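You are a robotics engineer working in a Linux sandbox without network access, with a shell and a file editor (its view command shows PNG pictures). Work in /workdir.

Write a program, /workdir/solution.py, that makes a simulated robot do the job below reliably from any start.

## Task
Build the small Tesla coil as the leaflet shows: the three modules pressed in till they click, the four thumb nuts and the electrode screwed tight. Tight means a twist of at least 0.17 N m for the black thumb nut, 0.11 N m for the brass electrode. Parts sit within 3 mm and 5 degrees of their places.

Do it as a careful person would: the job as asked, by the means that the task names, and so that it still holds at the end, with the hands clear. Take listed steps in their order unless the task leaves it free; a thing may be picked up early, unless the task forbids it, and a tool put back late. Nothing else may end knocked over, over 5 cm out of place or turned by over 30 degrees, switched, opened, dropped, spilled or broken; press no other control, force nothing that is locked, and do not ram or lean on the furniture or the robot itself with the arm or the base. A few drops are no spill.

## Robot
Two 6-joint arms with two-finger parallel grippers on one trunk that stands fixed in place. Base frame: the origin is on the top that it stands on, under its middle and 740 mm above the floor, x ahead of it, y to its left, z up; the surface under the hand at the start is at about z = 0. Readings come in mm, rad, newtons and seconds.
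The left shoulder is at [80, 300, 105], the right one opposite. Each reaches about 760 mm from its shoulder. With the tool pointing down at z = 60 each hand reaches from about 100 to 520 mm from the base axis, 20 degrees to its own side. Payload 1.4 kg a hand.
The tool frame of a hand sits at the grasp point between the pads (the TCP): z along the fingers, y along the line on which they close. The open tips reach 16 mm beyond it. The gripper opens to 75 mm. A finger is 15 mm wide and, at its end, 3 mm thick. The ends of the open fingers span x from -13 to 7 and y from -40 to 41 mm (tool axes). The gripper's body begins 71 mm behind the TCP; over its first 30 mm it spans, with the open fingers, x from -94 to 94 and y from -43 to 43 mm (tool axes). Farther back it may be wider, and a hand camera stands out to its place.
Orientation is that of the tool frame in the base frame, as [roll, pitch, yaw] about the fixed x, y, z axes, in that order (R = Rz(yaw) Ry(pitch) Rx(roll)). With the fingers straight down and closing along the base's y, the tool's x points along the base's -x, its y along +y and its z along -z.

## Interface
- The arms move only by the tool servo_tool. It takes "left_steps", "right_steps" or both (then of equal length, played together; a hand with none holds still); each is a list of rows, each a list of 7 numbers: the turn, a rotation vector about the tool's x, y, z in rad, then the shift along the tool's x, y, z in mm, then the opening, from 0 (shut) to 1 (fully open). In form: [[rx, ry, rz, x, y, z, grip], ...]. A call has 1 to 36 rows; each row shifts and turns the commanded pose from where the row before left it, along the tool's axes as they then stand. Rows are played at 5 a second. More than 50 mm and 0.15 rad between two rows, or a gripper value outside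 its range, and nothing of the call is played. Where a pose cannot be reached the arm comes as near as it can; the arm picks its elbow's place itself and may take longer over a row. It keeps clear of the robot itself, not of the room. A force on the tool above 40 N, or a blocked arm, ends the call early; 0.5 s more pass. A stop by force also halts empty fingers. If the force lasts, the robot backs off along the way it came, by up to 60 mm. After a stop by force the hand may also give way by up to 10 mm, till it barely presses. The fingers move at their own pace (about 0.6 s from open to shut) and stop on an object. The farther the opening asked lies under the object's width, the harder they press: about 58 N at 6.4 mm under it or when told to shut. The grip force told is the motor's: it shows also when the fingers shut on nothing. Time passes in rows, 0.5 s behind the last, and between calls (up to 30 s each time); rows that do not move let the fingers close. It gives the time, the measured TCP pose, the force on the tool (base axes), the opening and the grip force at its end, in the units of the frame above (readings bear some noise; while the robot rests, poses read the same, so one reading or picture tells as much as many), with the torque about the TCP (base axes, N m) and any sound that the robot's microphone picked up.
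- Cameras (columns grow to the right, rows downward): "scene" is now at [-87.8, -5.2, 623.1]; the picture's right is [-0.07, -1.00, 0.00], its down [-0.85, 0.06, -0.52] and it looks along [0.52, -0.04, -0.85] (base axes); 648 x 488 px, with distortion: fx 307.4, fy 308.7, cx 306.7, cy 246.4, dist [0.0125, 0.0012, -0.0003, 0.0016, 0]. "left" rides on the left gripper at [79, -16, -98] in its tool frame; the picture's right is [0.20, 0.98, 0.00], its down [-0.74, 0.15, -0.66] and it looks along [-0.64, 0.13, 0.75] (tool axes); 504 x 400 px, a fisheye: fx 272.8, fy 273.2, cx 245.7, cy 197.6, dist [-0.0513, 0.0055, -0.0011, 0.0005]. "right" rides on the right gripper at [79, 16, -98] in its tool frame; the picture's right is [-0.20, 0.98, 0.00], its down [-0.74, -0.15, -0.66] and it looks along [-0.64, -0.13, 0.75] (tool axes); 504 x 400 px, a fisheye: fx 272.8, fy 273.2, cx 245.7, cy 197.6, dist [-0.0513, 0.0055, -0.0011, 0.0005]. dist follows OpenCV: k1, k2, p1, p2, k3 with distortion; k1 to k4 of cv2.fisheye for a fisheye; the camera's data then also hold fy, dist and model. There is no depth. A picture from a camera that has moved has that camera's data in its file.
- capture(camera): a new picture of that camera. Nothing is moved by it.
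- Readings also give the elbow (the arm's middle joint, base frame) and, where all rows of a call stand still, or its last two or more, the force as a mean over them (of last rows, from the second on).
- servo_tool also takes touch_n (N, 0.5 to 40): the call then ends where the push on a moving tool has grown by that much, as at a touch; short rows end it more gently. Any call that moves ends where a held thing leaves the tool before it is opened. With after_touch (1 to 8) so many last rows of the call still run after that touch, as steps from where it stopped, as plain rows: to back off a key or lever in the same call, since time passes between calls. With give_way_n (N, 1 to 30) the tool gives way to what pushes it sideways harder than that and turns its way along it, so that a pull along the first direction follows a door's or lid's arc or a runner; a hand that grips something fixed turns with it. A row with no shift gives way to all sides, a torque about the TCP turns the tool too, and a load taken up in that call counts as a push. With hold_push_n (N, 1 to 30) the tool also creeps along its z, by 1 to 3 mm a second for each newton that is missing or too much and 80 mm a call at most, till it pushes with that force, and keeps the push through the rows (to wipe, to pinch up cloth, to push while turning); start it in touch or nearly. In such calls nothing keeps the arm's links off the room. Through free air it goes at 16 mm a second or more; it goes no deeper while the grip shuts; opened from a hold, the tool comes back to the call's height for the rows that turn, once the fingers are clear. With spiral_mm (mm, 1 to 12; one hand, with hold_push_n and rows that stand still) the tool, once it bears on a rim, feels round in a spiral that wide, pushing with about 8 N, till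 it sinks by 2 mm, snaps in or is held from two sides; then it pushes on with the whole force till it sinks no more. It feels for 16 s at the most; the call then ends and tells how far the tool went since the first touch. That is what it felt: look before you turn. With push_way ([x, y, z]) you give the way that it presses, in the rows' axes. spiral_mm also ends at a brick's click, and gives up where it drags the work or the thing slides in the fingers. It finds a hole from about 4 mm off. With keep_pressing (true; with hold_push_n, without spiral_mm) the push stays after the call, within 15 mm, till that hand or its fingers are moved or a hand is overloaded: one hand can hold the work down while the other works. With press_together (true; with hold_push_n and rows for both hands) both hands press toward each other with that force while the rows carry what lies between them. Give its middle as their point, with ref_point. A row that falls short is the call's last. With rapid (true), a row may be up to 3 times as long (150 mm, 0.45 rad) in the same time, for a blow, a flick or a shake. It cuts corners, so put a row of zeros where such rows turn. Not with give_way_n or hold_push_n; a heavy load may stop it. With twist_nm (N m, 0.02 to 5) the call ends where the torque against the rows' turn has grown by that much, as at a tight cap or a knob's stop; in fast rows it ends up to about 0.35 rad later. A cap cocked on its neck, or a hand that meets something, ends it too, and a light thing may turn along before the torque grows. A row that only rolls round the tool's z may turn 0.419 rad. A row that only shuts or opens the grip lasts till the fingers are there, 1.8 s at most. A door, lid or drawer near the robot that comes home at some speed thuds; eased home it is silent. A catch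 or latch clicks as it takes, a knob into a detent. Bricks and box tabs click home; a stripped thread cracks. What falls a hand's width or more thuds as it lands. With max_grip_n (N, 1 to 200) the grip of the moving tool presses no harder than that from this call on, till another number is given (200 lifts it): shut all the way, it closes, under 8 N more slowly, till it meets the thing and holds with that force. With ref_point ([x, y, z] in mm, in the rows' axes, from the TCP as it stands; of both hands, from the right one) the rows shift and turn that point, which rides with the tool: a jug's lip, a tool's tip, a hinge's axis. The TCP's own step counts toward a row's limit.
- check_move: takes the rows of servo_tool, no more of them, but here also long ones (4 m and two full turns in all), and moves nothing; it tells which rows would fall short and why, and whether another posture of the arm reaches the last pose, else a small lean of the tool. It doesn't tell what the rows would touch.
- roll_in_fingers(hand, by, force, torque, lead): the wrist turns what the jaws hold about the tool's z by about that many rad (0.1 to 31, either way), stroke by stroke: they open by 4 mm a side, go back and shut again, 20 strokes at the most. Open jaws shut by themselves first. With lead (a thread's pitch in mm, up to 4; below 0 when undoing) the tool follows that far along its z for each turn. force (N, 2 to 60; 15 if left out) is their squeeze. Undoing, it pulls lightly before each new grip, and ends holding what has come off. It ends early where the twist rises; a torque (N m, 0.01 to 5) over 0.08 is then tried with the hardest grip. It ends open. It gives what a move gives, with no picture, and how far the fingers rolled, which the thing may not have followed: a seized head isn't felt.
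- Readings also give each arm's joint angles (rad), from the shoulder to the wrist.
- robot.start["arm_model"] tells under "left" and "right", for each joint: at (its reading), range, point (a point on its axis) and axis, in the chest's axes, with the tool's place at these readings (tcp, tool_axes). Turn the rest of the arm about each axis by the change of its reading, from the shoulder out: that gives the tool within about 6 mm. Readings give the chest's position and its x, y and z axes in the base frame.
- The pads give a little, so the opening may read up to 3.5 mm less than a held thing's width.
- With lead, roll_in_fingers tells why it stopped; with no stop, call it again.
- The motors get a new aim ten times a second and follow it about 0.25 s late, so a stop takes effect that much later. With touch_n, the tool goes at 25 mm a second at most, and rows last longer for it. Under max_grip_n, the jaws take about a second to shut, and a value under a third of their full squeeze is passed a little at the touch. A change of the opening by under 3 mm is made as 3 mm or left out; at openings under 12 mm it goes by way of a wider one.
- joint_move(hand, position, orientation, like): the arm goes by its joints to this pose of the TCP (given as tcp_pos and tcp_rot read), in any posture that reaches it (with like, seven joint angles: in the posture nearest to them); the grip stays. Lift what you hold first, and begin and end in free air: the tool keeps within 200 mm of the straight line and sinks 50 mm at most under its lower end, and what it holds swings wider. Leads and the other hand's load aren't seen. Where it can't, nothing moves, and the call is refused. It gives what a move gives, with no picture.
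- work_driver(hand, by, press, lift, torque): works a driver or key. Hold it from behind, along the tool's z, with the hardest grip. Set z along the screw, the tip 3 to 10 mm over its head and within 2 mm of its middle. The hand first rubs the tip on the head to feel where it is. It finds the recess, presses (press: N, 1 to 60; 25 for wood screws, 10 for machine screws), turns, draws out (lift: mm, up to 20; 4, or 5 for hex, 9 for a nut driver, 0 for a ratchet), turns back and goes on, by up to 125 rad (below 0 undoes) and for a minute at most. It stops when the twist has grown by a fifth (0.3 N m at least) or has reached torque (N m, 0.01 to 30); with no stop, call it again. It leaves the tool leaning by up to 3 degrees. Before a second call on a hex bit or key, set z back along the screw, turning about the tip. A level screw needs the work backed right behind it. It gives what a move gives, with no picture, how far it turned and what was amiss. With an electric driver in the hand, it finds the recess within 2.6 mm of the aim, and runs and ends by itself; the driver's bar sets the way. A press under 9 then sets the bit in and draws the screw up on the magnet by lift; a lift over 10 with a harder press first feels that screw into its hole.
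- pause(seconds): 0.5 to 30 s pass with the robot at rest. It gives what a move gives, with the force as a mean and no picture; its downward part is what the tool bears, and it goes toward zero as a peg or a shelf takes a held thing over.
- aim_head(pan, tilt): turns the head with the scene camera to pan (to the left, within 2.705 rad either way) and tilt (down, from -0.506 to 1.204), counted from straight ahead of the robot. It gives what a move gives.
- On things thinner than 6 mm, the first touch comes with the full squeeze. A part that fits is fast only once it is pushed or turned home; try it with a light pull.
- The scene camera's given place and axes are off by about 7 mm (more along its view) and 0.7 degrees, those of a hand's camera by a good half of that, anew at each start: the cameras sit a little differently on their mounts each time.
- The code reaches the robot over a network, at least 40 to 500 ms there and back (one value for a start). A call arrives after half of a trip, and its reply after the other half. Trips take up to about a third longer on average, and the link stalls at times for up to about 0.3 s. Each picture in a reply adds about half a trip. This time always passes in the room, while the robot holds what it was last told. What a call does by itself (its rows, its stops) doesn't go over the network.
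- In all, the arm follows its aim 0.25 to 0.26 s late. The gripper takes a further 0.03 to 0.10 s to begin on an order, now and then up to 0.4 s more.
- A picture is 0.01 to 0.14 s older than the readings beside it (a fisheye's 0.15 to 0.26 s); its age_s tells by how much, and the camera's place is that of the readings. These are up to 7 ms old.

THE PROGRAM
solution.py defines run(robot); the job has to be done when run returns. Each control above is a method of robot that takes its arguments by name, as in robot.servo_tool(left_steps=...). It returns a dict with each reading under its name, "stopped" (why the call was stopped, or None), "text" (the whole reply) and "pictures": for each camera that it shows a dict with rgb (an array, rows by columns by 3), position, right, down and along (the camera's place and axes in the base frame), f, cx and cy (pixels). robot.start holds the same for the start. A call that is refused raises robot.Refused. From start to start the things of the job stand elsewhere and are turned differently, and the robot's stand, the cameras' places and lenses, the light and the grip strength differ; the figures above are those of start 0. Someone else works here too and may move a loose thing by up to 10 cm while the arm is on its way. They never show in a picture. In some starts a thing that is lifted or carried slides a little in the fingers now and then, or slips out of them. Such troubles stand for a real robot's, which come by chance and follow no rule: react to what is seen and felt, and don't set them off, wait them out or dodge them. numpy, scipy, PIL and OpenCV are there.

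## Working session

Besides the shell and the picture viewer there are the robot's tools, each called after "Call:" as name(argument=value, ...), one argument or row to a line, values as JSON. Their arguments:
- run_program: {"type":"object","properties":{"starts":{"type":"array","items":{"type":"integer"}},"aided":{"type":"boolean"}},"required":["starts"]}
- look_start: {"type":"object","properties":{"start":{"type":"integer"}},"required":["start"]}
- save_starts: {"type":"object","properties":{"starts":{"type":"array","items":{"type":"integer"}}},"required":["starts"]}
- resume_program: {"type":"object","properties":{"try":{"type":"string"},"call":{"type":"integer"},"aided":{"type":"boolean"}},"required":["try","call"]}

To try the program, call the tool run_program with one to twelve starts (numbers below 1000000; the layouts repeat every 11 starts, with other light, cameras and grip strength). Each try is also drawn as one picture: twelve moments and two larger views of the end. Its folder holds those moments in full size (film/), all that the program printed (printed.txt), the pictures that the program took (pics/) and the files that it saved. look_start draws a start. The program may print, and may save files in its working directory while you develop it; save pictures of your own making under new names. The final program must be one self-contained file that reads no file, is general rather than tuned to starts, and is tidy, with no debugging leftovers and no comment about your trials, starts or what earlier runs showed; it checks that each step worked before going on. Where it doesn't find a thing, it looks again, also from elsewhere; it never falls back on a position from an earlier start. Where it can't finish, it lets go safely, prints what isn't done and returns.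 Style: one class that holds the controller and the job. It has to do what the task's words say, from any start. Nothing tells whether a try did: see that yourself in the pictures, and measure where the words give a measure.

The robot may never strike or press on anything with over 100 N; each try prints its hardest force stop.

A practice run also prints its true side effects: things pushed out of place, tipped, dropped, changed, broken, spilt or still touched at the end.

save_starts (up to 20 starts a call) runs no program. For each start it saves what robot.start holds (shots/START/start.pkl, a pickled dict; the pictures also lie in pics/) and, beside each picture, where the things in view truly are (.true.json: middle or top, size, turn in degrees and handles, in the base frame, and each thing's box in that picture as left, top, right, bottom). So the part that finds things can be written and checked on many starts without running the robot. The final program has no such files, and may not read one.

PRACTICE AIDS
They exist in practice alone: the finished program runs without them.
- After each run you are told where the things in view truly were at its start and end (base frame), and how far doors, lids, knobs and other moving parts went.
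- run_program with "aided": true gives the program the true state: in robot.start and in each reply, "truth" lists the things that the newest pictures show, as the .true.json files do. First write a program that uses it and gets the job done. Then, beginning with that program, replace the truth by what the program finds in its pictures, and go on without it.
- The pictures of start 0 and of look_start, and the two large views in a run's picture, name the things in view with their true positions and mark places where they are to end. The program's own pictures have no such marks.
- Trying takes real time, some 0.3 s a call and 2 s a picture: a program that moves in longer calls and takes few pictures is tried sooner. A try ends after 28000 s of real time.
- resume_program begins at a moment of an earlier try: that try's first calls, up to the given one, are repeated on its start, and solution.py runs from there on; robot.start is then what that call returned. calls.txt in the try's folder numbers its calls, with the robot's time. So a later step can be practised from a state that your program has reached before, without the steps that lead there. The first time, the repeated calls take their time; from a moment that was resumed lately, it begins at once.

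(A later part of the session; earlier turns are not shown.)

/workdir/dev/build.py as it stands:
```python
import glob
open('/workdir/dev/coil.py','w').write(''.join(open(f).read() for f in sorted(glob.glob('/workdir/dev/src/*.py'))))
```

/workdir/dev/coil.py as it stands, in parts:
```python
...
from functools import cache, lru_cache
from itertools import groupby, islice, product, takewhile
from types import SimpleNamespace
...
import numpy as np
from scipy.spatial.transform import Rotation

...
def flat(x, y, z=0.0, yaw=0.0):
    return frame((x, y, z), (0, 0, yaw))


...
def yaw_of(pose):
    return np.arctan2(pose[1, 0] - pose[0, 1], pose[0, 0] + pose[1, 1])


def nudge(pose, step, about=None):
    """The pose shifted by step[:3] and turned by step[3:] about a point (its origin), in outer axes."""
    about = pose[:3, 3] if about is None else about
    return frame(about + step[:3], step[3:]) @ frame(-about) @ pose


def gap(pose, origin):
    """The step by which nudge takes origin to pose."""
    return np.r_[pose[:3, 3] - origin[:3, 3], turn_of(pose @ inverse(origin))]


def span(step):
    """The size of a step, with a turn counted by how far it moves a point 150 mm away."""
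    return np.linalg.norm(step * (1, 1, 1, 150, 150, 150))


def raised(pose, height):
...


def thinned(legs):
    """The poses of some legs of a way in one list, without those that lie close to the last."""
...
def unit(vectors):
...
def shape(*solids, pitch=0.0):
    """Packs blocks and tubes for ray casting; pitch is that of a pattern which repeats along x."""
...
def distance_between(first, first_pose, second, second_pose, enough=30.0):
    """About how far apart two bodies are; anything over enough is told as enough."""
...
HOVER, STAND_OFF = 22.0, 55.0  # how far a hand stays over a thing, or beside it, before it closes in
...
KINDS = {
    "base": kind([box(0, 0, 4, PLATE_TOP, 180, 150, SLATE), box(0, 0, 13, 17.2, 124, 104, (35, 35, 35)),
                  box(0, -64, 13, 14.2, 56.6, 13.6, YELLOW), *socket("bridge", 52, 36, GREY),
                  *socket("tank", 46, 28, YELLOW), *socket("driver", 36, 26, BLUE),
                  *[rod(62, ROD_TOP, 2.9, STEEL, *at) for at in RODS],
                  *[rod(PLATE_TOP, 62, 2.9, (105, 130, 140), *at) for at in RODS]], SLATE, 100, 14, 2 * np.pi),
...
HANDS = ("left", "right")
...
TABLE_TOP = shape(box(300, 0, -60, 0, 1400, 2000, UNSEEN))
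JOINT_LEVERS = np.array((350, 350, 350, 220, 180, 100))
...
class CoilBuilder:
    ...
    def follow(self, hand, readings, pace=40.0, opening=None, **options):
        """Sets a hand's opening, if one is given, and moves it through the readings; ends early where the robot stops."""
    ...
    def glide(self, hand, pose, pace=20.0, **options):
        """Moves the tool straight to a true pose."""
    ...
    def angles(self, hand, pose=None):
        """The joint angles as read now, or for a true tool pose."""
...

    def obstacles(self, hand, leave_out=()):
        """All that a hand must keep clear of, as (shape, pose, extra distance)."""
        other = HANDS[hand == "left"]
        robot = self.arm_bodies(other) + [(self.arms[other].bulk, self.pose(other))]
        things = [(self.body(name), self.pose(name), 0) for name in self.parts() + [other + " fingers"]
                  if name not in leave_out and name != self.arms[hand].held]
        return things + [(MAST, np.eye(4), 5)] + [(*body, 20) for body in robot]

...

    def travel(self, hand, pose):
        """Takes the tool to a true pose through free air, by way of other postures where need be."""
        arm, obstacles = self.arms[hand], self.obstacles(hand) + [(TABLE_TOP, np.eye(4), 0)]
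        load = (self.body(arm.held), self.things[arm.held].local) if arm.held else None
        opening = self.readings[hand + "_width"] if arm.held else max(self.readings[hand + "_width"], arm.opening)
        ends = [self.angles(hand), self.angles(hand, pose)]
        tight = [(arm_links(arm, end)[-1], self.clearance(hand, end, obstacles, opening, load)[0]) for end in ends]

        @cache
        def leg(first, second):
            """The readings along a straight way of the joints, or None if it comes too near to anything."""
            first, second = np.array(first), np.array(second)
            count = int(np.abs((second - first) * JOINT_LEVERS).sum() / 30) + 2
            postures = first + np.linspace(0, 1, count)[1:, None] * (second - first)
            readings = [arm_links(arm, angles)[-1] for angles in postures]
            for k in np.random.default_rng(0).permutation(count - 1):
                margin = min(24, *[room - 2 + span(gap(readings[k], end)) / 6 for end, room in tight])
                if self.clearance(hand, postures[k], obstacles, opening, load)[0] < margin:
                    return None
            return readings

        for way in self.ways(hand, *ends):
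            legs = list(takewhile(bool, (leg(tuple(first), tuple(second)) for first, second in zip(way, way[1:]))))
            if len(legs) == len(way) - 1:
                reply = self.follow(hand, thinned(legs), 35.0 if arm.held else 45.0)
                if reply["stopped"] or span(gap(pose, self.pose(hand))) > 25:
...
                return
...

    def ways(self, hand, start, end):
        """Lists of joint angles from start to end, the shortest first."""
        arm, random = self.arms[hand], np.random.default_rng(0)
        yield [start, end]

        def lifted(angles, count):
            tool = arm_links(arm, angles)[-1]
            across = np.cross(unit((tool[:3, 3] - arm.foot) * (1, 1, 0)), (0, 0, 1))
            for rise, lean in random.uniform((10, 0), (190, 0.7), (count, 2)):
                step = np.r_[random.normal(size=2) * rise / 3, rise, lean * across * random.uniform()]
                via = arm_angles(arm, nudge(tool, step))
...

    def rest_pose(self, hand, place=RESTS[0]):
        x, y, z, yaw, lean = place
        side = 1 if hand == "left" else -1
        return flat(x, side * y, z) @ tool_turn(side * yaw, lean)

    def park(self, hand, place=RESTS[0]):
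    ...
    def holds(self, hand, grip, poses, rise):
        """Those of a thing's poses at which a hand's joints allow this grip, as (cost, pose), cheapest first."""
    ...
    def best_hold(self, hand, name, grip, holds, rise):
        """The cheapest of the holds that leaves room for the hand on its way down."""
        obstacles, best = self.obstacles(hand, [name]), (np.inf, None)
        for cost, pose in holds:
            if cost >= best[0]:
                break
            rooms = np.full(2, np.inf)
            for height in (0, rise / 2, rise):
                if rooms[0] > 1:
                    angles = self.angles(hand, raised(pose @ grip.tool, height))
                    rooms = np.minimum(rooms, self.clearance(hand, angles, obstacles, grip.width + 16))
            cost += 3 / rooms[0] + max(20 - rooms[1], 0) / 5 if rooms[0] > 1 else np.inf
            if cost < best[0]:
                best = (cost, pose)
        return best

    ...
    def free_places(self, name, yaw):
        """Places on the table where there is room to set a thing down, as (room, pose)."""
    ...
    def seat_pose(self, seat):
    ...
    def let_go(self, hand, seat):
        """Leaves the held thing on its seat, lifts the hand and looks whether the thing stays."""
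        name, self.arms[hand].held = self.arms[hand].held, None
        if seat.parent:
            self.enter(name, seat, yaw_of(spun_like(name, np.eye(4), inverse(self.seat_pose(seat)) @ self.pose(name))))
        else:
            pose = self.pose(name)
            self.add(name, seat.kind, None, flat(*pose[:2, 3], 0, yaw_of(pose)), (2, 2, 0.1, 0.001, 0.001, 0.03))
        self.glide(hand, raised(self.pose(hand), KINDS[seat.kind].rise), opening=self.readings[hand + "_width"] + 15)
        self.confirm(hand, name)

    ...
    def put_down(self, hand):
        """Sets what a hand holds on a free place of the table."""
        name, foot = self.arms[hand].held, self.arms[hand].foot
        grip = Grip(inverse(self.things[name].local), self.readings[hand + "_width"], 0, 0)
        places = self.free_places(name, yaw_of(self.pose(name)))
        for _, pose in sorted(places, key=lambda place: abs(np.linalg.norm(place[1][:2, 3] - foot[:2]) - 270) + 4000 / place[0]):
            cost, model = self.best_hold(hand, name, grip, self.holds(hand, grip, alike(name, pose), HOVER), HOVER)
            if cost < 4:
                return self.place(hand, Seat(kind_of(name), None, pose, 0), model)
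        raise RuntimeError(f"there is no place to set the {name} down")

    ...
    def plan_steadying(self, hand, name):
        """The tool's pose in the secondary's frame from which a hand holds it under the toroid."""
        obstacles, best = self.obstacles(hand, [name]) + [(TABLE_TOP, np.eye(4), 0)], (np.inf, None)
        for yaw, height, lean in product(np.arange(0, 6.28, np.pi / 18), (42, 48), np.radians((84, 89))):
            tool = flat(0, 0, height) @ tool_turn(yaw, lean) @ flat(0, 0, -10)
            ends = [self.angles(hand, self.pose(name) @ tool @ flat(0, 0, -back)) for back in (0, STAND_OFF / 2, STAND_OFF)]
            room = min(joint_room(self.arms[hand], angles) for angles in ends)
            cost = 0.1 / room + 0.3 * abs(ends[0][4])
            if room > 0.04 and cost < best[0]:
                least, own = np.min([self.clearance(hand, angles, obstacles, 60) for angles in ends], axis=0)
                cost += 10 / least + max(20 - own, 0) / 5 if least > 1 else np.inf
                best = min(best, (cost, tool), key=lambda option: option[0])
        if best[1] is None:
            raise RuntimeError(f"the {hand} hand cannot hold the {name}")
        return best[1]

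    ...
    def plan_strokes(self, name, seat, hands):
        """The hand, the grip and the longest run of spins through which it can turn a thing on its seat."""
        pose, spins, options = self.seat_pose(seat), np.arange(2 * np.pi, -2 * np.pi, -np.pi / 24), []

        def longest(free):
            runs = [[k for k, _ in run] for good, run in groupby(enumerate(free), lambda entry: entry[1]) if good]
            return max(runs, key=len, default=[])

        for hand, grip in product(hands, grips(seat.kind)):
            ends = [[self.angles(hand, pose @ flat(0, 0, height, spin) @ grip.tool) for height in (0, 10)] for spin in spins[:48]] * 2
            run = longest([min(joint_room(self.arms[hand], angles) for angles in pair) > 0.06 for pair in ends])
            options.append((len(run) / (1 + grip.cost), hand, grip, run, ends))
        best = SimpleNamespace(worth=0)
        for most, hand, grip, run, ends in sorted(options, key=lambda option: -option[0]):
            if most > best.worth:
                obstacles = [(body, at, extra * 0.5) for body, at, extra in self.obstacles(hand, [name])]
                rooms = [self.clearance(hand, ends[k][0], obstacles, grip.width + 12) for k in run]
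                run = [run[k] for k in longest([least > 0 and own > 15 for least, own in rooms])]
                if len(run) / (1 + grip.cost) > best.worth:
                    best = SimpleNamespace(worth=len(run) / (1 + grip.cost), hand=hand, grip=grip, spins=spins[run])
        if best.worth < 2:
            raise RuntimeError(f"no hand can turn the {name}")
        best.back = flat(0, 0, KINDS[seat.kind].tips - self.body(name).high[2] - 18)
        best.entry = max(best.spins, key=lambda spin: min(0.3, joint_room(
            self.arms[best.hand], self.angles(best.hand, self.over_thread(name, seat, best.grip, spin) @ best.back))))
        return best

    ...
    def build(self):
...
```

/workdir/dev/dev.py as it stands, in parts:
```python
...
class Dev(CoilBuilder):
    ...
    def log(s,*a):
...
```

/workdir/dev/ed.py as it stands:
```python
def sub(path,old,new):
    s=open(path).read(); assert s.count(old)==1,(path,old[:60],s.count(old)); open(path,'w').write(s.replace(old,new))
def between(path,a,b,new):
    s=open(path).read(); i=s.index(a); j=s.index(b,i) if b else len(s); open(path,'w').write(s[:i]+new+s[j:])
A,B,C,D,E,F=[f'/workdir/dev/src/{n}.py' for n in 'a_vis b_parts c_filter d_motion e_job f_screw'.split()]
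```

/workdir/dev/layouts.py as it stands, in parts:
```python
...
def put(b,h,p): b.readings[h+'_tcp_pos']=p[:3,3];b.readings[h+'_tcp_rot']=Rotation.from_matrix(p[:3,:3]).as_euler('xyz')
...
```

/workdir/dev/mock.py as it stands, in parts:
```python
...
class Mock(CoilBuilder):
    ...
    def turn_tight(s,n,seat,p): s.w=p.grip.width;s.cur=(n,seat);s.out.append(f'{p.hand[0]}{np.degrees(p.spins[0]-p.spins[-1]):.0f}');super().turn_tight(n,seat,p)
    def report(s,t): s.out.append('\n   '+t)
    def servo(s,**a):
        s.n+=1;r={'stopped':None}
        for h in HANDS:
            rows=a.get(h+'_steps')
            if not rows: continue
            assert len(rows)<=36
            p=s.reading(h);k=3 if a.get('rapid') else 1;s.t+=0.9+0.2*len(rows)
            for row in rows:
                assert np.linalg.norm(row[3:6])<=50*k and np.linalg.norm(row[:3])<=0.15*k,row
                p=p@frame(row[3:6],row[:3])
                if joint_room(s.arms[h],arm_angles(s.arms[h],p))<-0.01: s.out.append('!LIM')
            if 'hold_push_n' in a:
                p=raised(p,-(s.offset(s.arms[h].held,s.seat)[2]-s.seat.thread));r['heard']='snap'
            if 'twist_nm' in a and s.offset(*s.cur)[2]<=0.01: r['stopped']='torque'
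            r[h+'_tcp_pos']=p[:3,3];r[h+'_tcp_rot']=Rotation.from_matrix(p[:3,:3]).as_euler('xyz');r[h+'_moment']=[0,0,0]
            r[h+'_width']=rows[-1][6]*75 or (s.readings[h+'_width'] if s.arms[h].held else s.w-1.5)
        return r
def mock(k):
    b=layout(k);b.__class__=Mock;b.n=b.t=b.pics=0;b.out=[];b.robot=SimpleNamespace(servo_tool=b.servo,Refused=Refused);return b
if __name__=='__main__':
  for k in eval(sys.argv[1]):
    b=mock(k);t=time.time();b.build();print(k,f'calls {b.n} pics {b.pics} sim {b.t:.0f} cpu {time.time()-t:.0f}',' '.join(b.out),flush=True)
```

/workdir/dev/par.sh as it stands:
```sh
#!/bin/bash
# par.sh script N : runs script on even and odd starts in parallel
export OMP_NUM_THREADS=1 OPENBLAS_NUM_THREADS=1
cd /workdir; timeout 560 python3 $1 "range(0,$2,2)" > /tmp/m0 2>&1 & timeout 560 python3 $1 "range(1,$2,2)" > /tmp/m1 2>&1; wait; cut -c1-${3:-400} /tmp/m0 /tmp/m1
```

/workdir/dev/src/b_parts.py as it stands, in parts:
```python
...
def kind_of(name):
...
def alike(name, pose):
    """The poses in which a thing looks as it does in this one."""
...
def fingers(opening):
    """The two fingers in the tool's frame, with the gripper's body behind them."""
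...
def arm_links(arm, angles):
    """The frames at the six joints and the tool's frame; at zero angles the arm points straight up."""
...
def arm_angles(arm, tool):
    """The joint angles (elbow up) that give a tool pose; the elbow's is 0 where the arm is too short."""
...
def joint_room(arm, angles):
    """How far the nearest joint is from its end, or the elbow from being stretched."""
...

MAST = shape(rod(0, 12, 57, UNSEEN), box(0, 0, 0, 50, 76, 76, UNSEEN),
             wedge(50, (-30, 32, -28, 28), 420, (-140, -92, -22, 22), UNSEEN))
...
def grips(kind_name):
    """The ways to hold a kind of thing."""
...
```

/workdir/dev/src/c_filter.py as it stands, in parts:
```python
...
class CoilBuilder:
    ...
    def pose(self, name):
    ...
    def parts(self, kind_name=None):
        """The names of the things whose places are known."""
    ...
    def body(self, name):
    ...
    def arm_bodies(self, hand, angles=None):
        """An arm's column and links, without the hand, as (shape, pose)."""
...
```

View /workdir/v/a.png

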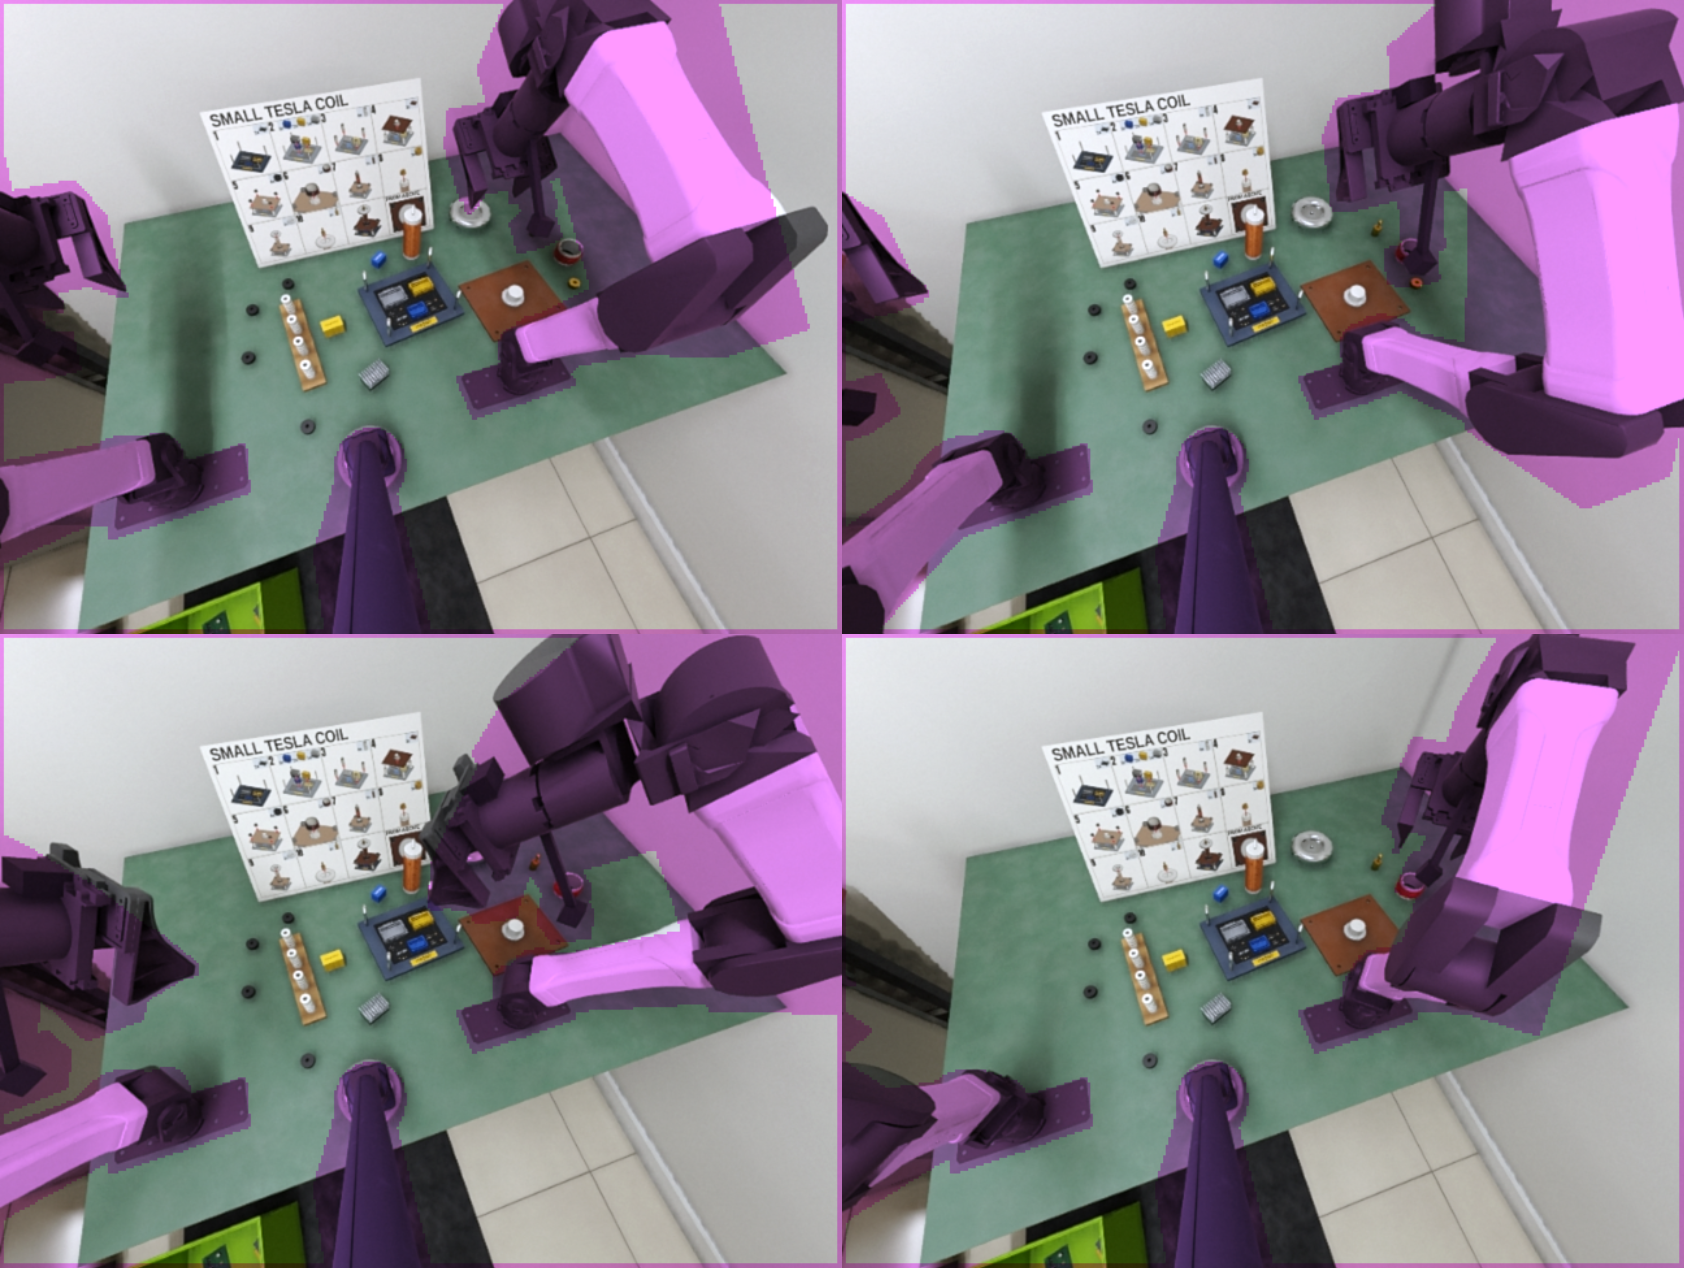

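```bash
cd /workdir; python3 - <<'E'
import sys; sys.path.insert(0,'dev')
from layouts import *
for s in range(11):
    start,P=pickle.load(open(f'dev/lay{s}.pkl','rb'))
    D=pickle.load(open(f'/workdir/runs/004_start{s}/log.pkl','rb'));L=D['shots']
    T={NM[t['name']]:t['centre'][:2] for x in L for t in x['r']['truth']}
    for k in ('primary','collar'):
        if k not in P: P[k]=flat(*T[k])
    pickle.dump((start,P),open(f'dev/lay{s}.pkl','wb'))
E
bash dev/par.sh dev/mock.py 11 600
```

```text
0 calls 532 pics 189 sim 1148 cpu 122 driL tanL briL 
   Setback: the left hand has no free way. briL* briL insL insL insL insL 
   Setback: the left hand has no free way. decL nutL l240 nutL l240 nutL l232 nutL l240 priR* priR secR !LIM !LIM !LIM !LIM colR* colR torR eleR 
   Setback: the left hand has no free way. !LIM !LIM 
   Setback: the left hand has no free way. !LIM !LIM 
   Setback: the left hand has no free way. !LIM !LIM 
   Setback: the left hand has no free way. !LIM !LIM 
   Setback: the left hand has no free way. !LIM !LIM 
   Setback: the left hand has no free way. !LIM !LIM 
   Setback: the left hand has no free way. !LIM !LIM !LIM 
   Not done: electrode not tight.
2 calls 508 pics 177 sim 1094 cpu 109 driL tanL briL insL insL insL insL 
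   Setback: no hand can take a deck to its place. 
   Setback: no hand can take a deck to its place. 
   Setback: no hand can take a deck to its place. 
   Setback: no hand can take a deck to its place. 
   Setback: no hand can take a deck to its place. !LIM !LIM !LIM !LIM !LIM decR nutR r232 nutR r202 nutR r240 nutL l232 priR* priR secR !LIM colR torR eleR 
   Setback: the left hand has no free way. 
   Setback: the left hand has no free way. 
   Setback: the left hand has no free way. 
   Setback: the left hand has no free way. 
   Setback: the left hand has no free way. 
   Setback: the left hand has no free way. 
   Setback: the left hand has no free way. 
   Not done: electrode not tight.
1 calls 593 pics 189 sim 1221 cpu 156 driR tanR briR insR insR insR 
   Setback: the right hand has no free way. insR decR nutR r240 nutR r240 nutR r60 nutL l202 
   Setback: no hand can take a primary to its place. 
   Setback: no hand can take a primary to its place. !LIM 
   Setback: no hand can take a primary to its place. !LIM !LIM !LIM !LIM !LIM !LIM !LIM !LIM !LIM !LIM priR secR colR torR eleR r82 
   The coil is built.
3 calls 523 pics 184 sim 1094 cpu 114 driR tanR briR insR insR insR 
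   Setback: the right hand has no free way. insR 
   Setback: the right hand has no free way. decR nutR r240 nutR r240 nutR r247 nutL l150 priR* priR secR colR torR 
   Setback: the right hand has no free way. torR* torR eleR 
   Setback: the left hand has no free way. !LIM 
   Setback: the left hand has no free way. !LIM 
   Setback: the left hand has no free way. !LIM 
   Setback: the left hand has no free way. !LIM 
   Setback: the left hand has no free way. !LIM 
   Setback: the left hand has no free way. !LIM 
   Setback: the left hand has no free way. !LIM 
   Not done: electrode not tight.
5 calls 198 pics 76 sim 319 cpu 59 driL tanL briL 
   Setback: the left hand has no free way. briL* briL 
   Setback: the left hand has no free way. briL* briL 
   Setback: the left hand has no free way. briL* briL 
   Setback: the left hand has no free way. briL* briL 
   Setback: the left hand has no free way. briL* briL 
   Setback: the left hand has no free way. briL* briL 
   Setback: the left hand has no free way. briL* 
   Not done: bridge not in place, insulator not in place, insulator not in place, insulator not in place, insulator not in place, deck not in place, nut not in place, nut not in place, nut not in place, nut not in place, primary not in place, secondary not in place, collar not in place, toroid not in place, electrode not in place.
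7 calls 70 pics 24 sim 142 cpu 6 driL tanL briL 
   Setback: the left hand has no free way. briL* 
   Setback: the left hand has no free way. !LIM briL* 
   Setback: the left hand has no free way. !LIM !LIM briL* 
   Setback: the left hand has no free way. !LIM !LIM briL* 
   Setback: the left hand has no free way. !LIM !LIM briL* 
   Setback: the left hand has no free way. !LIM !LIM briL* 
   Setback: the left hand has no free way. !LIM !LIM briL* 
   Setback: the left hand has no free way. !LIM !LIM briL* 
   Setback: the left hand has no free way. !LIM !LIM briL* 
   Setback: the left hand has no free way. !LIM !LIM 
   Not done: bridge not in place, insulator not in place, insulator not in place, insulator not in place, insulator not in place, deck not in place, nut not in place, nut not in place, nut not in place, nut not in place, primary not in place, secondary not in place, collar not in place, toroid not in place, electrode not in place.
9 calls 508 pics 181 sim 1076 cpu 133 driL tanL briL insL insL insL insL 
   Setback: the left hand has no free way. decL nutL l225 nutL l240 nutL l240 nutL l240 priR* priR secR !LIM !LIM !LIM !LIM colR* colR torR eleR 
   Setback: the left hand has no free way. 
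   Setback: the left hand has no free way. 
   Setback: the left hand has no free way. 
   Setback: the left hand has no free way. 
   Setback: the left hand has no free way. 
   Setback: the left hand has no free way. 
   Setback: the left hand has no free way. 
   Not done: electrode not tight.
```

```bash
cd /workdir; mkdir -p /tmp/st; python3 - <<'E'
import sys; sys.path.insert(0,'dev')
from ed import *
sub('dev/mock.py',"    def report(s,t): s.out.append('\\n   '+t)\n","""    def report(s,t):
        s.out.append('\\n   '+t)
        if t.startswith('Setback'):
            s.left-=1
            if s.left<0: raise Cap()
    def dump(s,tag,*a):
        d={k:v for k,v in s.__dict__.items() if k not in('robot',)};pickle.dump((d,a),open(f'/tmp/st/{s.k}_{s.n}_{tag}.pkl','wb'));s.out.append(f'<{s.k}_{s.n}_{tag}>')
    def travel(s,h,p):
        t=time.time()
        try: super().travel(h,p)
        except RuntimeError: s.dump('travel',h,p);raise
        if time.time()-t>4: s.out.append(f'(travel {time.time()-t:.0f}s)')
    def stopover(s,n,seat):
        t=time.time();r=super().stopover(n,seat)
        if not r[1]: s.dump('plan',n,seat)
        if time.time()-t>4: s.out.append(f'(stop {time.time()-t:.0f}s)')
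        return r
""")
sub('dev/mock.py',"b.out=[];","b.out=[];b.k=k;b.left=0;")
sub('dev/mock.py',"    b=mock(k);t=time.time();b.build();print(","    b=mock(k);t=time.time()\n    with suppress(Cap): b.build()\n    print(")
sub('dev/mock.py',"if __name__","""def load(name):
    d,a=pickle.load(open(f'/tmp/st/{name}.pkl','rb'));b=Mock.__new__(Mock);b.__dict__.update(d);b.robot=SimpleNamespace(servo_tool=b.servo,Refused=Refused);return b,a
def worst(b,h,a,top=3):
    arm=b.arms[h];t=arm_links(arm,a)[-1];col,up,fo,wr=b.arm_bodies(h,a);o=HANDS[h=='left']
    mv={'fingers':(fingers(round(b.readings[h+'_width'] if arm.held else max(arm.opening,b.readings[h+'_width']))),t),'bulk':(arm.bulk,t)}
    if arm.held: mv['load']=(b.body(arm.held),t@b.things[arm.held].local)
    R=[(round(distance_between(*m,*x,60),1),km,ko) for km,m in mv.items() for ko,x in(('col',col),('up',up))];mv.update(fore=fo,wrist=wr,upper=up)
    ob={k:(b.body(k),b.pose(k),0) for k in b.parts()+[o+' fingers'] if k!=arm.held};ob.update(mast=(MAST,np.eye(4),5),table=(TABLE_TOP,np.eye(4),0))
    ob.update({'o'+k:(*x,20) for k,x in zip(('col','up','fore','wrist','bulk'),b.arm_bodies(o)+[(b.arms[o].bulk,b.pose(o))])})
    R+=[(round(distance_between(*m,*x[:2],80)-x[2],1),km,ko) for km,m in mv.items() for ko,x in ob.items()]
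    return ' '.join(f'{d}:{a}/{c}' for d,a,c in sorted(R)[:top])
if __name__""")
E
bash dev/par.sh dev/mock.py 11 600
cat > dev/tway.py <<'E'
from mock import *
import glob
for fn in sorted(glob.glob('/tmp/st/*travel.pkl')):
    b,(h,p)=load(os.path.basename(fn)[:-4]);arm=b.arms[h];print(os.path.basename(fn),h,arm.held,f(b.pose(h)[:3,3],0),'->',f(p[:3,3],0))
    for a in (b.angles(h),b.angles(h,p)): print('   ',f(np.degrees(a),0),f'room {joint_room(arm,a):.2f}',worst(b,h,a))
print(np.degrees(arm.low),np.degrees(arm.high))
E
python3 dev/tway.py
```

```text
0 calls 59 pics 24 sim 122 cpu 3 driL tanL briL <0_59_travel> 
   Setback: the left hand has no free way.
2 calls 143 pics 61 sim 269 cpu 10 driL tanL briL insL insL insL insL <2_143_plan> 
   Setback: no hand can take a deck to its place.
4 calls 71 pics 29 sim 133 cpu 71 driL tanL briL <4_71_plan> (stop 62s) 
   Setback: no hand can take a insulator to its place.
6 calls 88 pics 37 sim 171 cpu 8 driR tanR briR insR <6_88_travel> 
   Setback: the right hand has no free way.
8 calls 88 pics 37 sim 168 cpu 6 driR tanR briR insR <8_88_travel> 
   Setback: the right hand has no free way.
10 calls 59 pics 24 sim 111 cpu 6 driL tanL briL <10_59_travel> 
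   Setback: the left hand has no free way.
1 calls 124 pics 53 sim 233 cpu 9 driR tanR briR insR insR insR <1_124_travel> 
   Setback: the right hand has no free way.
3 calls 125 pics 53 sim 241 cpu 10 driR tanR briR insR insR insR <3_125_travel> 
   Setback: the right hand has no free way.
5 calls 59 pics 24 sim 112 cpu 6 driL tanL briL <5_59_travel> 
   Setback: the left hand has no free way.
7 calls 60 pics 24 sim 129 cpu 3 driL tanL briL <7_60_travel> 
   Setback: the left hand has no free way.
9 calls 143 pics 61 sim 273 cpu 8 driL tanL briL insL insL insL insL <9_143_travel> 
   Setback: the left hand has no free way.
0_59_travel.pkl left bridge [134 205 74] -> [232 75 85]
    [-36 -15 118 87 5 -26] room 0.26 22.9:load/up 27.2:fingers/up 29.8:load/nut 3
    [-68 -1 104 76 -12 96] room 0.38 20.4:fingers/tank 21.8:fingers/base 23.0:load/tank
10_59_travel.pkl left bridge [148 -8 73] -> [297 -27 84]
    [-73 21 78 81 -0 -8] room 0.36 29.0:load/base 35.2:fingers/base 41.1:fingers/mast
    [-57 40 45 94 0 28] room 0.13 23.0:load/tank 24.5:fingers/driver 25.0:load/driver
1_124_travel.pkl right None [193 -250 102] -> [409 52 99]
    [17 -29 117 84 6 33] room 0.31 17.1:fingers/base 22.4:fingers/insulator 3 34.8:bulk/col
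    [45 45 34 81 -2 -5] room 0.15 19.9:fingers/insulator 4 49.2:fingers/rack 49.6:fingers/leaflet
3_125_travel.pkl right None [262 -252 102] -> [137 59 98]
    [14 -4 100 84 -0 -4] room 0.31 17.1:fingers/base 23.5:fingers/insulator 2 40.2:fingers/secondary
    [79 32 56 92 0 -6] room 0.17 23.5:fingers/insulator 1 40.0:fingers/mast 47.9:wrist/ocol
5_59_travel.pkl left bridge [124 46 73] -> [283 -42 84]
    [-80 8 95 78 -0 23] room 0.42 18.1:fingers/mast 35.5:load/mast 42.6:load/base
    [-59 42 43 95 -0 23] room 0.11 23.0:load/tank 24.5:fingers/driver 25.0:load/driver
6_88_travel.pkl right None [329 -270 103] -> [327 55 98]
    [6 -9 104 65 -3 -8] room 0.64 17.1:fingers/base 19.9:fingers/insulator 4 26.1:fingers/secondary
    [53 42 39 90 3 17] room 0.19 22.4:fingers/insulator 3 26.3:fingers/insulator 2 52.8:fingers/rack
7_60_travel.pkl left bridge [153 245 74] -> [295 154 85]
    [-61 -9 120 91 -12 28] room 0.19 15.7:bulk/up 18.1:fingers/col 18.8:bulk/col
    [-49 19 85 91 -18 48] room 0.19 23.0:load/tank 25.0:load/driver 25.1:load/base
8_88_travel.pkl right None [297 -245 102] -> [306 62 98]
    [13 -6 101 75 1 4] room 0.46 17.1:fingers/base 22.4:fingers/insulator 3 29.8:fingers/tank
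    [55 40 42 89 3 18] room 0.22 22.4:fingers/insulator 2 26.3:fingers/insulator 1 52.8:fingers/rack
9_143_travel.pkl left None [159 91 102] -> [242 -188 71]
    [-64 1 95 84 0 -1] room 0.31 23.3:fingers/base 23.5:fingers/insulator 4 34.0:fingers/bridge
    [-70 54 24 82 -3 -7] room 0.06 15.4:wrist/obulk 18.4:fingers/deck 27.9:bulk/base
[-173.   -88.   -11.7  -74.2  -88.  -118. ] [148.  118.  161.3 101.8  88.  118. ]
```

```bash
cd /workdir; cat > dev/tway2.py <<'E'
from mock import *
from collections import Counter
for nm in sys.argv[1:]:
    b,(h,p)=load(nm);arm=b.arms[h];fails=Counter();cl=Mock.clearance;last=[None];n=[0]
    class M(Mock):
        def clearance(s,hand,a,*r): last[0]=a;n[0]+=1;return cl(s,hand,a,*r)
        def ways(s,*a):
            for k,w in enumerate(super().ways(*a)):
                n0=n[0];yield w
                if n[0]>n0: x=worst(b,h,last[0],1);fails[x.split(':')[1]]+=1
            print('ways',k)
        def dump(s,*a): pass
    b.__class__=M;t=time.time()
    try: b.travel(h,p)
    except RuntimeError: pass
    print(nm,n,f'{time.time()-t:.1f}',fails.most_common(8))
E
python3 dev/tway2.py 0_59_travel 10_59_travel 1_124_travel 5_59_travel 6_88_travel 7_60_travel 9_143_travel
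```

```text
ways 271
0_59_travel [402] 1.8 [('bulk/up', 81), ('load/base', 45), ('load/up', 16), ('bulk/col', 8), ('fingers/base', 4), ('load/tank', 1)]
ways 268
10_59_travel [1669] 5.5 [('load/base', 177), ('fingers/base', 41), ('load/tank', 18), ('upper/nut 2', 17), ('load/driver', 9), ('wrist/obulk', 4), ('wrist/right fingers', 2), ('fingers/mast', 1)]
ways 270
1_124_travel [455] 1.5 [('fingers/base', 86), ('fingers/col', 2), ('bulk/col', 1)]
ways 267
5_59_travel [1657] 5.2 [('load/base', 117), ('fingers/mast', 17), ('load/tank', 16), ('fingers/base', 13), ('bulk/col', 12), ('load/driver', 11), ('upper/nut 1', 4)]
ways 294
6_88_travel [317] 1.3 [('fingers/secondary', 64), ('fingers/base', 49)]
ways 243
7_60_travel [105] 0.7 [('load/base', 26), ('bulk/up', 17), ('fingers/base', 15), ('fingers/col', 4)]
ways 270
9_143_travel [451] 1.6 [('fingers/base', 81), ('wrist/obulk', 3), ('fingers/obulk', 2), ('fingers/insulator 4', 2), ('fingers/bridge', 1)]
```

```bash
cd /workdir; python3 - <<'E'
import sys; sys.path.insert(0,'dev')
from ed import *
sub(A,"from scipy.spatial","from scipy.sparse.csgraph import dijkstra\nfrom scipy.spatial")
sub(A,"from itertools import groupby, islice, product, takewhile","from itertools import groupby, product")
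between(D,"    def travel(self","    def rest_pose",'''    def travel(self, hand, pose):
        """Takes the tool to a true pose through free air: briskly where there is a wide way, else slowly."""
        for margin, pace in ((24, 35.0 if self.arms[hand].held else 45.0), (11, 18.0)):
            way = self.find_way(hand, self.angles(hand), self.angles(hand, pose), margin)
            if way:
                if self.follow(hand, way, pace)["stopped"] or span(gap(pose, self.pose(hand))) > 25:
                    raise RuntimeError(f"the {hand} hand did not get through")
                return
        raise RuntimeError(f"the {hand} hand has no free way")

    def find_way(self, hand, start, end, margin):
        """The readings along a short way between two postures that keeps a margin, less near its ends; or None."""
        arm, obstacles = self.arms[hand], self.obstacles(hand) + [(TABLE_TOP, np.eye(4), 0)]
        load = (self.body(arm.held), self.things[arm.held].local) if arm.held else None
        opening = self.readings[hand + "_width"] if arm.held else max(self.readings[hand + "_width"], arm.opening)
        ends = [(arm_links(arm, angles)[-1], self.clearance(hand, angles, obstacles, opening, load)[0]) for angles in (start, end)]
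        postures = np.array([start, end, *detours(arm, start, end)])

        @cache
        def free(*angles):
            reading = arm_links(arm, angles)[-1]
            needed = min(margin, *[room - 2 + span(gap(reading, at)) * margin / 160 for at, room in ends])
            return self.clearance(hand, np.array(angles), obstacles, opening, load)[0] >= needed

        def leg(first, second):
            count = int(np.abs((postures[second] - postures[first]) * JOINT_LEVERS).sum() / (margin + 8)) + 2
            return np.linspace(postures[first], postures[second], count)[1:]

        costs, random = np.linalg.norm((postures[:, None] - postures) * JOINT_LEVERS, axis=2) + 25, np.random.default_rng(0)
        for _ in range(600):
            before, way = dijkstra(costs, indices=1, return_predecessors=True)[1], [0]
            if before[0] < 0:
                break
            while way[-1] != 1:
                way.append(before[way[-1]])
            blocked = [k for k in way[1:-1] if not free(*postures[k])]
            costs[blocked], costs[:, blocked] = np.inf, np.inf
            for pair in () if blocked else zip(way, way[1:]):
                if not all(free(*angles) for angles in random.permutation(leg(*pair))):
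                    costs[pair] = costs[pair[::-1]] = np.inf
                    costs[list(pair)] += 8
                    break
            else:
                if not blocked:
                    return thinned([[arm_links(arm, angles)[-1] for angles in leg(*pair)] for pair in zip(way, way[1:])])
        return None

''')
sub(B,'''MAST = shape(''','''def detours(arm, start, end):
    """Postures by which an arm may go round things between two others: higher, leant outward or drawn back."""
    random = np.random.default_rng(0)
    for share in (0, 0.25, 0.5, 0.75, 1):
        tool = arm_links(arm, start + share * (end - start))[-1]
        across = np.cross(unit((tool[:3, 3] - arm.foot) * (1, 1, 0)), (0, 0, 1))
        for k in range(50 if 0 < share < 1 else 80):
            rise = 260 * random.uniform(0.2, 1) ** 2
            shift = np.r_[random.normal(size=2) * rise * random.uniform(0, 0.5), rise]
            shift = shift if k % 5 else shift / 3 - rise * tool[:3, 2]
            via = arm_angles(arm, nudge(tool, np.r_[shift, across * random.uniform(0, 0.1 + rise / 220)]))
            if joint_room(arm, via) > 0.04:
                yield via


MAST = shape(''')
sub(E,'''        self.glide(hand, raised(self.pose(hand), KINDS[seat.kind].rise), opening''','''        rise = max(KINDS[seat.kind].rise, seat.entry - seat.thread - KINDS[seat.kind].tips + HOVER)
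        self.glide(hand, raised(self.pose(hand), rise), opening''')
E
python3 dev/build.py; cat > dev/tway3.py <<'E'
from mock import *
import glob
for fn in sorted(glob.glob('/tmp/st/*travel.pkl')):
    b,(h,p)=load(os.path.basename(fn)[:-4]);o=[]
    for m in (24,11):
        t=time.time();w=b.find_way(h,b.angles(h),b.angles(h,p),m);o.append(f'{m}: {w and len(w)} {w and max(x[2,3] for x in w).round()} {time.time()-t:.1f}s')
    print(os.path.basename(fn),o)
E
python3 dev/tway3.py
```

```text
0_59_travel.pkl ['24: 29 163.0 1.6s', '11: 36 162.0 0.9s']
10_59_travel.pkl ['24: 17 181.0 2.0s', '11: 10 109.0 0.3s']
1_124_travel.pkl ['24: 24 225.0 3.0s', '11: 24 170.0 0.9s']
3_125_travel.pkl ['24: 18 130.0 0.6s', '11: 24 119.0 0.4s']
5_59_travel.pkl ['24: 16 186.0 2.6s', '11: 13 150.0 0.8s']
6_88_travel.pkl ['24: 21 211.0 1.4s', '11: 19 184.0 0.8s']
7_60_travel.pkl ['24: 16 183.0 2.7s', '11: 12 150.0 0.8s']
8_88_travel.pkl ['24: 17 137.0 0.6s', '11: 18 127.0 0.3s']
9_143_travel.pkl ['24: None None 2.2s', '11: 15 118.0 0.2s']
```

```bash
cd /workdir; cat > dev/twhy.py <<'E'
from mock import *
def why(b,n,pose,rise,top=5):
    R=[];print(' ',n,f(pose[:3,3],0),round(np.degrees(yaw_of(pose))))
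    for h in HANDS:
      arm=b.arms[h];b.things[n].lost=True
      for g in grips(kind_of(n)):
        arm.opening=g.width+16;b.readings[h+'_width']=0
        for c,p in b.holds(h,g,alike(n,pose),rise)[:6]:
            ws=[worst(b,h,b.angles(h,raised(p@g.tool,z)),1) for z in (0,rise/2,rise)];w=min(ws,key=lambda x:float(x.split(':')[0]))
            R.append((float(w.split(':')[0]),w,h,round(np.degrees(np.arccos(-g.tool[2,2]))),g.width,f(np.degrees(b.angles(h,p@g.tool)),0)))
      b.things[n].lost=False
    for h in HANDS:
      for r in sorted([r for r in R if r[2]==h],reverse=True)[:top]: print('    ',*r[1:])
if __name__=='__main__':
  for nm in sys.argv[1:]:
    b,(n,seat)=load(nm);print(nm,[(h,f(b.pose(h)[:3,3],0)) for h in HANDS])
    why(b,n,b.pose(n),KINDS[kind_of(n)].rise);why(b,n,b.seat_pose(seat),seat.entry+HOVER)
E
python3 dev/twhy.py 2_143_plan 4_71_plan
```

```text
2_143_plan [('left', '[257 15 102]'), ('right', '[280 -300 420]')]
  deck [218 -295 0] -85
     -11.9:fingers/oup left 40 31.4 [-74 56 36 49 7 9]
     17.2:fingers/table right 24 31.4 [3 14 107 83 1 -2]
     17.2:fingers/table right 24 31.4 [15 11 110 82 8 -18]
     17.2:fingers/table right 24 31.4 [-9 12 109 82 -6 15]
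     17.2:fingers/table right 24 31.4 [-32 -4 125 74 -19 50]
     17.2:fingers/table right 24 31.4 [-21 6 115 79 -13 32]
  deck [298 -71 62] -104
     25.2:fingers/bridge left 20 31.4 [-59 31 57 77 -14 -44]
     24.1:fingers/tank left 24 31.4 [-43 36 57 87 24 -89]
     24.0:fingers/bridge left 40 31.4 [-49 20 79 55 32 47]
     23.7:fingers/tank left 12 31.4 [-68 35 55 89 -12 96]
     23.3:fingers/base left 24 31.4 [-72 35 59 85 -24 92]
     -30.1:fingers/owrist right 40 31.4 [31 4 97 68 -39 -72]
     -32.3:fingers/owrist right 40 31.4 [35 -8 111 45 -25 -34]
     -42.5:fingers/owrist right 30 31.4 [36 6 92 71 -28 -68]
     -43.4:fingers/owrist right 30 31.4 [35 16 80 90 -29 -103]
     -43.7:bulk/owrist right 0 31.4 [38 19 76 85 -0 51]
4_71_plan [('left', '[296 -127 92]'), ('right', '[280 -300 420]')]
  insulator 4 [335 78 10] -85
     17.5:fingers/rack left 10 18 [-38 19 83 70 -7 -42]
     17.5:fingers/rack left 10 18 [-38 19 83 69 -5 -28]
     17.5:fingers/rack left 10 18 [-38 19 83 68 -2 -13]
     17.5:fingers/rack left 0 18 [-39 29 70 81 -0 1]
     17.5:fingers/rack left 0 18 [-37 29 70 81 -0 -12]
     -50.4:fore/owrist right 0 18 [59 42 49 89 -0 -111]
     -53.9:fore/ofore right 12 18 [64 45 47 88 12 -91]
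     -54.6:fore/ofore right 10 18 [53 48 38 85 3 18]
     -55.6:fore/owrist right 10 18 [54 48 38 84 1 4]
     -56.4:fore/ofore right 10 18 [53 48 38 86 5 33]
  insulator 4 [353 -230 14] -82
     -8.9:bulk/owrist right 24 18 [-7 -2 115 60 -23 107]
     -11.0:bulk/owrist right 24 18 [-8 6 107 67 -24 89]
     -14.1:bulk/owrist right 12 18 [-1 -0 109 67 -11 112]
     -16.7:bulk/owrist right 24 18 [-7 14 98 75 -23 74]
     -25.1:fingers/owrist right 0 18 [13 18 86 77 0 5]
```

```bash
cd /workdir; python3 - <<'E'
import sys; sys.path.insert(0,'dev')
from ed import *
between(D,"    def obstacles(self","    def clearance",'''    def obstacles(self, hand, leave_out=None, parked=False):
        """All that a hand must keep clear of, as (shape, pose, extra distance); the other hand as it is, or parked."""
        other = HANDS[hand == "left"]
        tool = self.rest_pose(other) if parked else self.pose(other)
        robot = self.arm_bodies(other, self.angles(other, tool)) + [(self.arms[other].bulk, tool)]
        things = [(self.body(name), self.pose(name), 0) for name in self.parts() if name not in (leave_out, self.arms[hand].held)]
        return things + [(self.arms[other].fingers, tool, 0), (MAST, np.eye(4), 5)] + [(*body, 20) for body in robot]

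''')
sub(E,"self.obstacles(hand, [name]), (np.inf, None)","self.obstacles(hand, name, parked=True), (np.inf, None)")
sub(E,'''        places = self.free_places(name, yaw_of(self.pose(name)))
''','''        places = self.free_places(name, yaw_of(self.pose(name)))
        self.park(HANDS[hand == "left"])
''')
sub(F,"self.obstacles(hand, [name]) + [(TABLE_TOP","self.obstacles(hand, name) + [(TABLE_TOP")
sub(F,"in self.obstacles(hand, [name])]","in self.obstacles(hand, name, parked=len(hands) > 1)]")
E
python3 dev/build.py; rm /tmp/st/*; bash dev/par.sh dev/mock.py 11 600; python3 dev/tway.py
```

```text
0 calls 533 pics 182 sim 1208 cpu 60 driL tanL briL insL insL insL insL decR nutL l240 nutL l240 nutL r240 nutL l240 priR secR !LIM !LIM !LIM !LIM !LIM !LIM colR* colR torR eleR l105 
   The coil is built.
2 calls 475 pics 164 sim 1093 cpu 52 driL tanR briR insR insL insR insL decR nutL r232 nutL r202 nutL r240 nutL l232 priR secR !LIM colR torR eleR <2_475_travel> 
   Setback: the left hand has no free way.
4 calls 522 pics 176 sim 1145 cpu 56 driL tanR briR insR insR insR insR decR nutR r225 nutL r240 nutR r247 nutL r240 priR secR colR torR eleR (travel 7s) r82 
   The coil is built.
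6 calls 515 pics 175 sim 1120 cpu 57 driR tanR briR insR insR insR insR decR (travel 5s) nutR r240 nutR r232 nutR r217 nutL r240 priR secR colR torR eleR r90 
   The coil is built.
8 calls 601 pics 187 sim 1263 cpu 55 driR tanR briL insR insR insR insL decR nutR r247 nutL r240 nutR r52 nutL r240 priR secR colR torR (travel 4s) eleR r82 
   The coil is built.
10 calls 517 pics 174 sim 1182 cpu 72 driL tanR briL insL insL insL (travel 13s) insL decR nutR r232 nutL l232 nutL r240 nutL l240 priR secR !LIM colR torR eleR (travel 10s) r105 
   The coil is built.
1 calls 585 pics 185 sim 1223 cpu 45 driR tanR briR insR insR insR insL decR nutR r240 nutL r240 nutR r60 nutL r247 priR secR colR torR eleR r82 
   The coil is built.
3 calls 456 pics 164 sim 1008 cpu 63 driR tanR briR insR insR insR insR decR nutR r240 nutR r240 nutR r247 nutL r232 priR secR colR torR eleR <3_456_travel> 
   Setback: the left hand has no free way.
5 calls 527 pics 175 sim 1199 cpu 47 driL tanR briL insR insL insL insL decR nutL r225 nutL l232 nutL r247 nutL l232 priR secR colR torR eleR r90 
   The coil is built.
7 calls 527 pics 176 sim 1184 cpu 44 driL tanL briL insL insL insL insL decL nutL l232 nutL l232 nutL l232 nutL l247 priR secL colL torR eleL l82 
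   The coil is built.
9 calls 533 pics 182 sim 1184 cpu 73 driL tanL briL insL insL insL insL decR nutL r232 nutL l240 nutL l240 nutL l240 priR secR !LIM (stop 22s) !LIM !LIM colR* colL torR eleR l105 
   The coil is built.
2_475_travel.pkl left None [280 300 420] -> [238 -45 122]
    [-0 -40 74 68 -0 -0] room 0.50 60:bulk/col 60:bulk/obulk 60:bulk/ocol
    [-85 6 135 -49 -61 -2] room 0.44 18.7:bulk/table 20.6:wrist/mast 22.7:fingers/primary
3_456_travel.pkl left None [280 300 420] -> [256 -151 122]
    [-0 -40 74 68 -0 -0] room 0.50 60:bulk/col 60:bulk/obulk 60:bulk/ocol
    [-84 26 107 -41 -63 -2] room 0.44 18.7:bulk/table 22.3:fingers/primary 23.9:wrist/mast
[-173.   -88.   -11.7  -74.3  -88.  -118. ] [148.  118.  161.3 101.7  88.  118. ]
```

```bash
cd /workdir; cat > dev/tway2.py <<'E'
from mock import *
from collections import Counter
for nm in sys.argv[1:]:
  for parked in (0,1):
   for m in (24,11):
    b,(h,p)=load(nm);arm=b.arms[h];fails=Counter();cl=Mock.clearance;o=HANDS[h=='left']
    if parked: put(b,o,b.rest_pose(o))
    class M(Mock):
        def clearance(s,hand,a,*r):
            c=cl(s,hand,a,*r)
            if c[0]<m-3 and np.random.rand()<0.15: fails[worst(b,h,a,1).split(':')[1]]+=1
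            return c
    b.__class__=M;t=time.time()
    w=b.find_way(h,b.angles(h),b.angles(h,p),m)
    print(nm,parked,m,w and len(w),f'{time.time()-t:.1f}',fails.most_common(6))
E
python3 dev/tway2.py 2_475_travel 3_456_travel
```

```text
2_475_travel 0 24 None 7.8 [('fingers/toroid', 43), ('fingers/right fingers', 8), ('bulk/toroid', 6), ('fingers/electrode', 6), ('fingers/secondary', 4), ('fingers/primary', 2)]
2_475_travel 0 11 None 10.9 [('fingers/toroid', 65), ('fingers/right fingers', 6), ('fingers/secondary', 5), ('fingers/electrode', 5), ('bulk/toroid', 4), ('fingers/obulk', 1)]
2_475_travel 1 24 None 8.5 [('fingers/toroid', 68), ('bulk/toroid', 12), ('fingers/electrode', 11), ('fingers/secondary', 5), ('bulk/electrode', 1), ('fingers/primary', 1)]
2_475_travel 1 11 None 12.1 [('fingers/toroid', 56), ('fingers/secondary', 7), ('fingers/electrode', 6), ('bulk/toroid', 5)]
3_456_travel 0 24 None 7.2 [('fingers/toroid', 43), ('fingers/right fingers', 29), ('fingers/secondary', 7), ('fingers/owrist', 2), ('wrist/mast', 2), ('fingers/obulk', 1)]
3_456_travel 0 11 None 10.5 [('fingers/toroid', 41), ('fingers/right fingers', 16), ('fingers/secondary', 7), ('fingers/owrist', 2)]
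3_456_travel 1 24 None 9.8 [('fingers/toroid', 86), ('fingers/secondary', 12), ('bulk/toroid', 5), ('fingers/electrode', 4), ('wrist/mast', 2), ('fingers/collar', 1)]
3_456_travel 1 11 33 8.6 [('fingers/toroid', 23), ('fingers/secondary', 4), ('bulk/toroid', 2), ('fingers/electrode', 1)]
```

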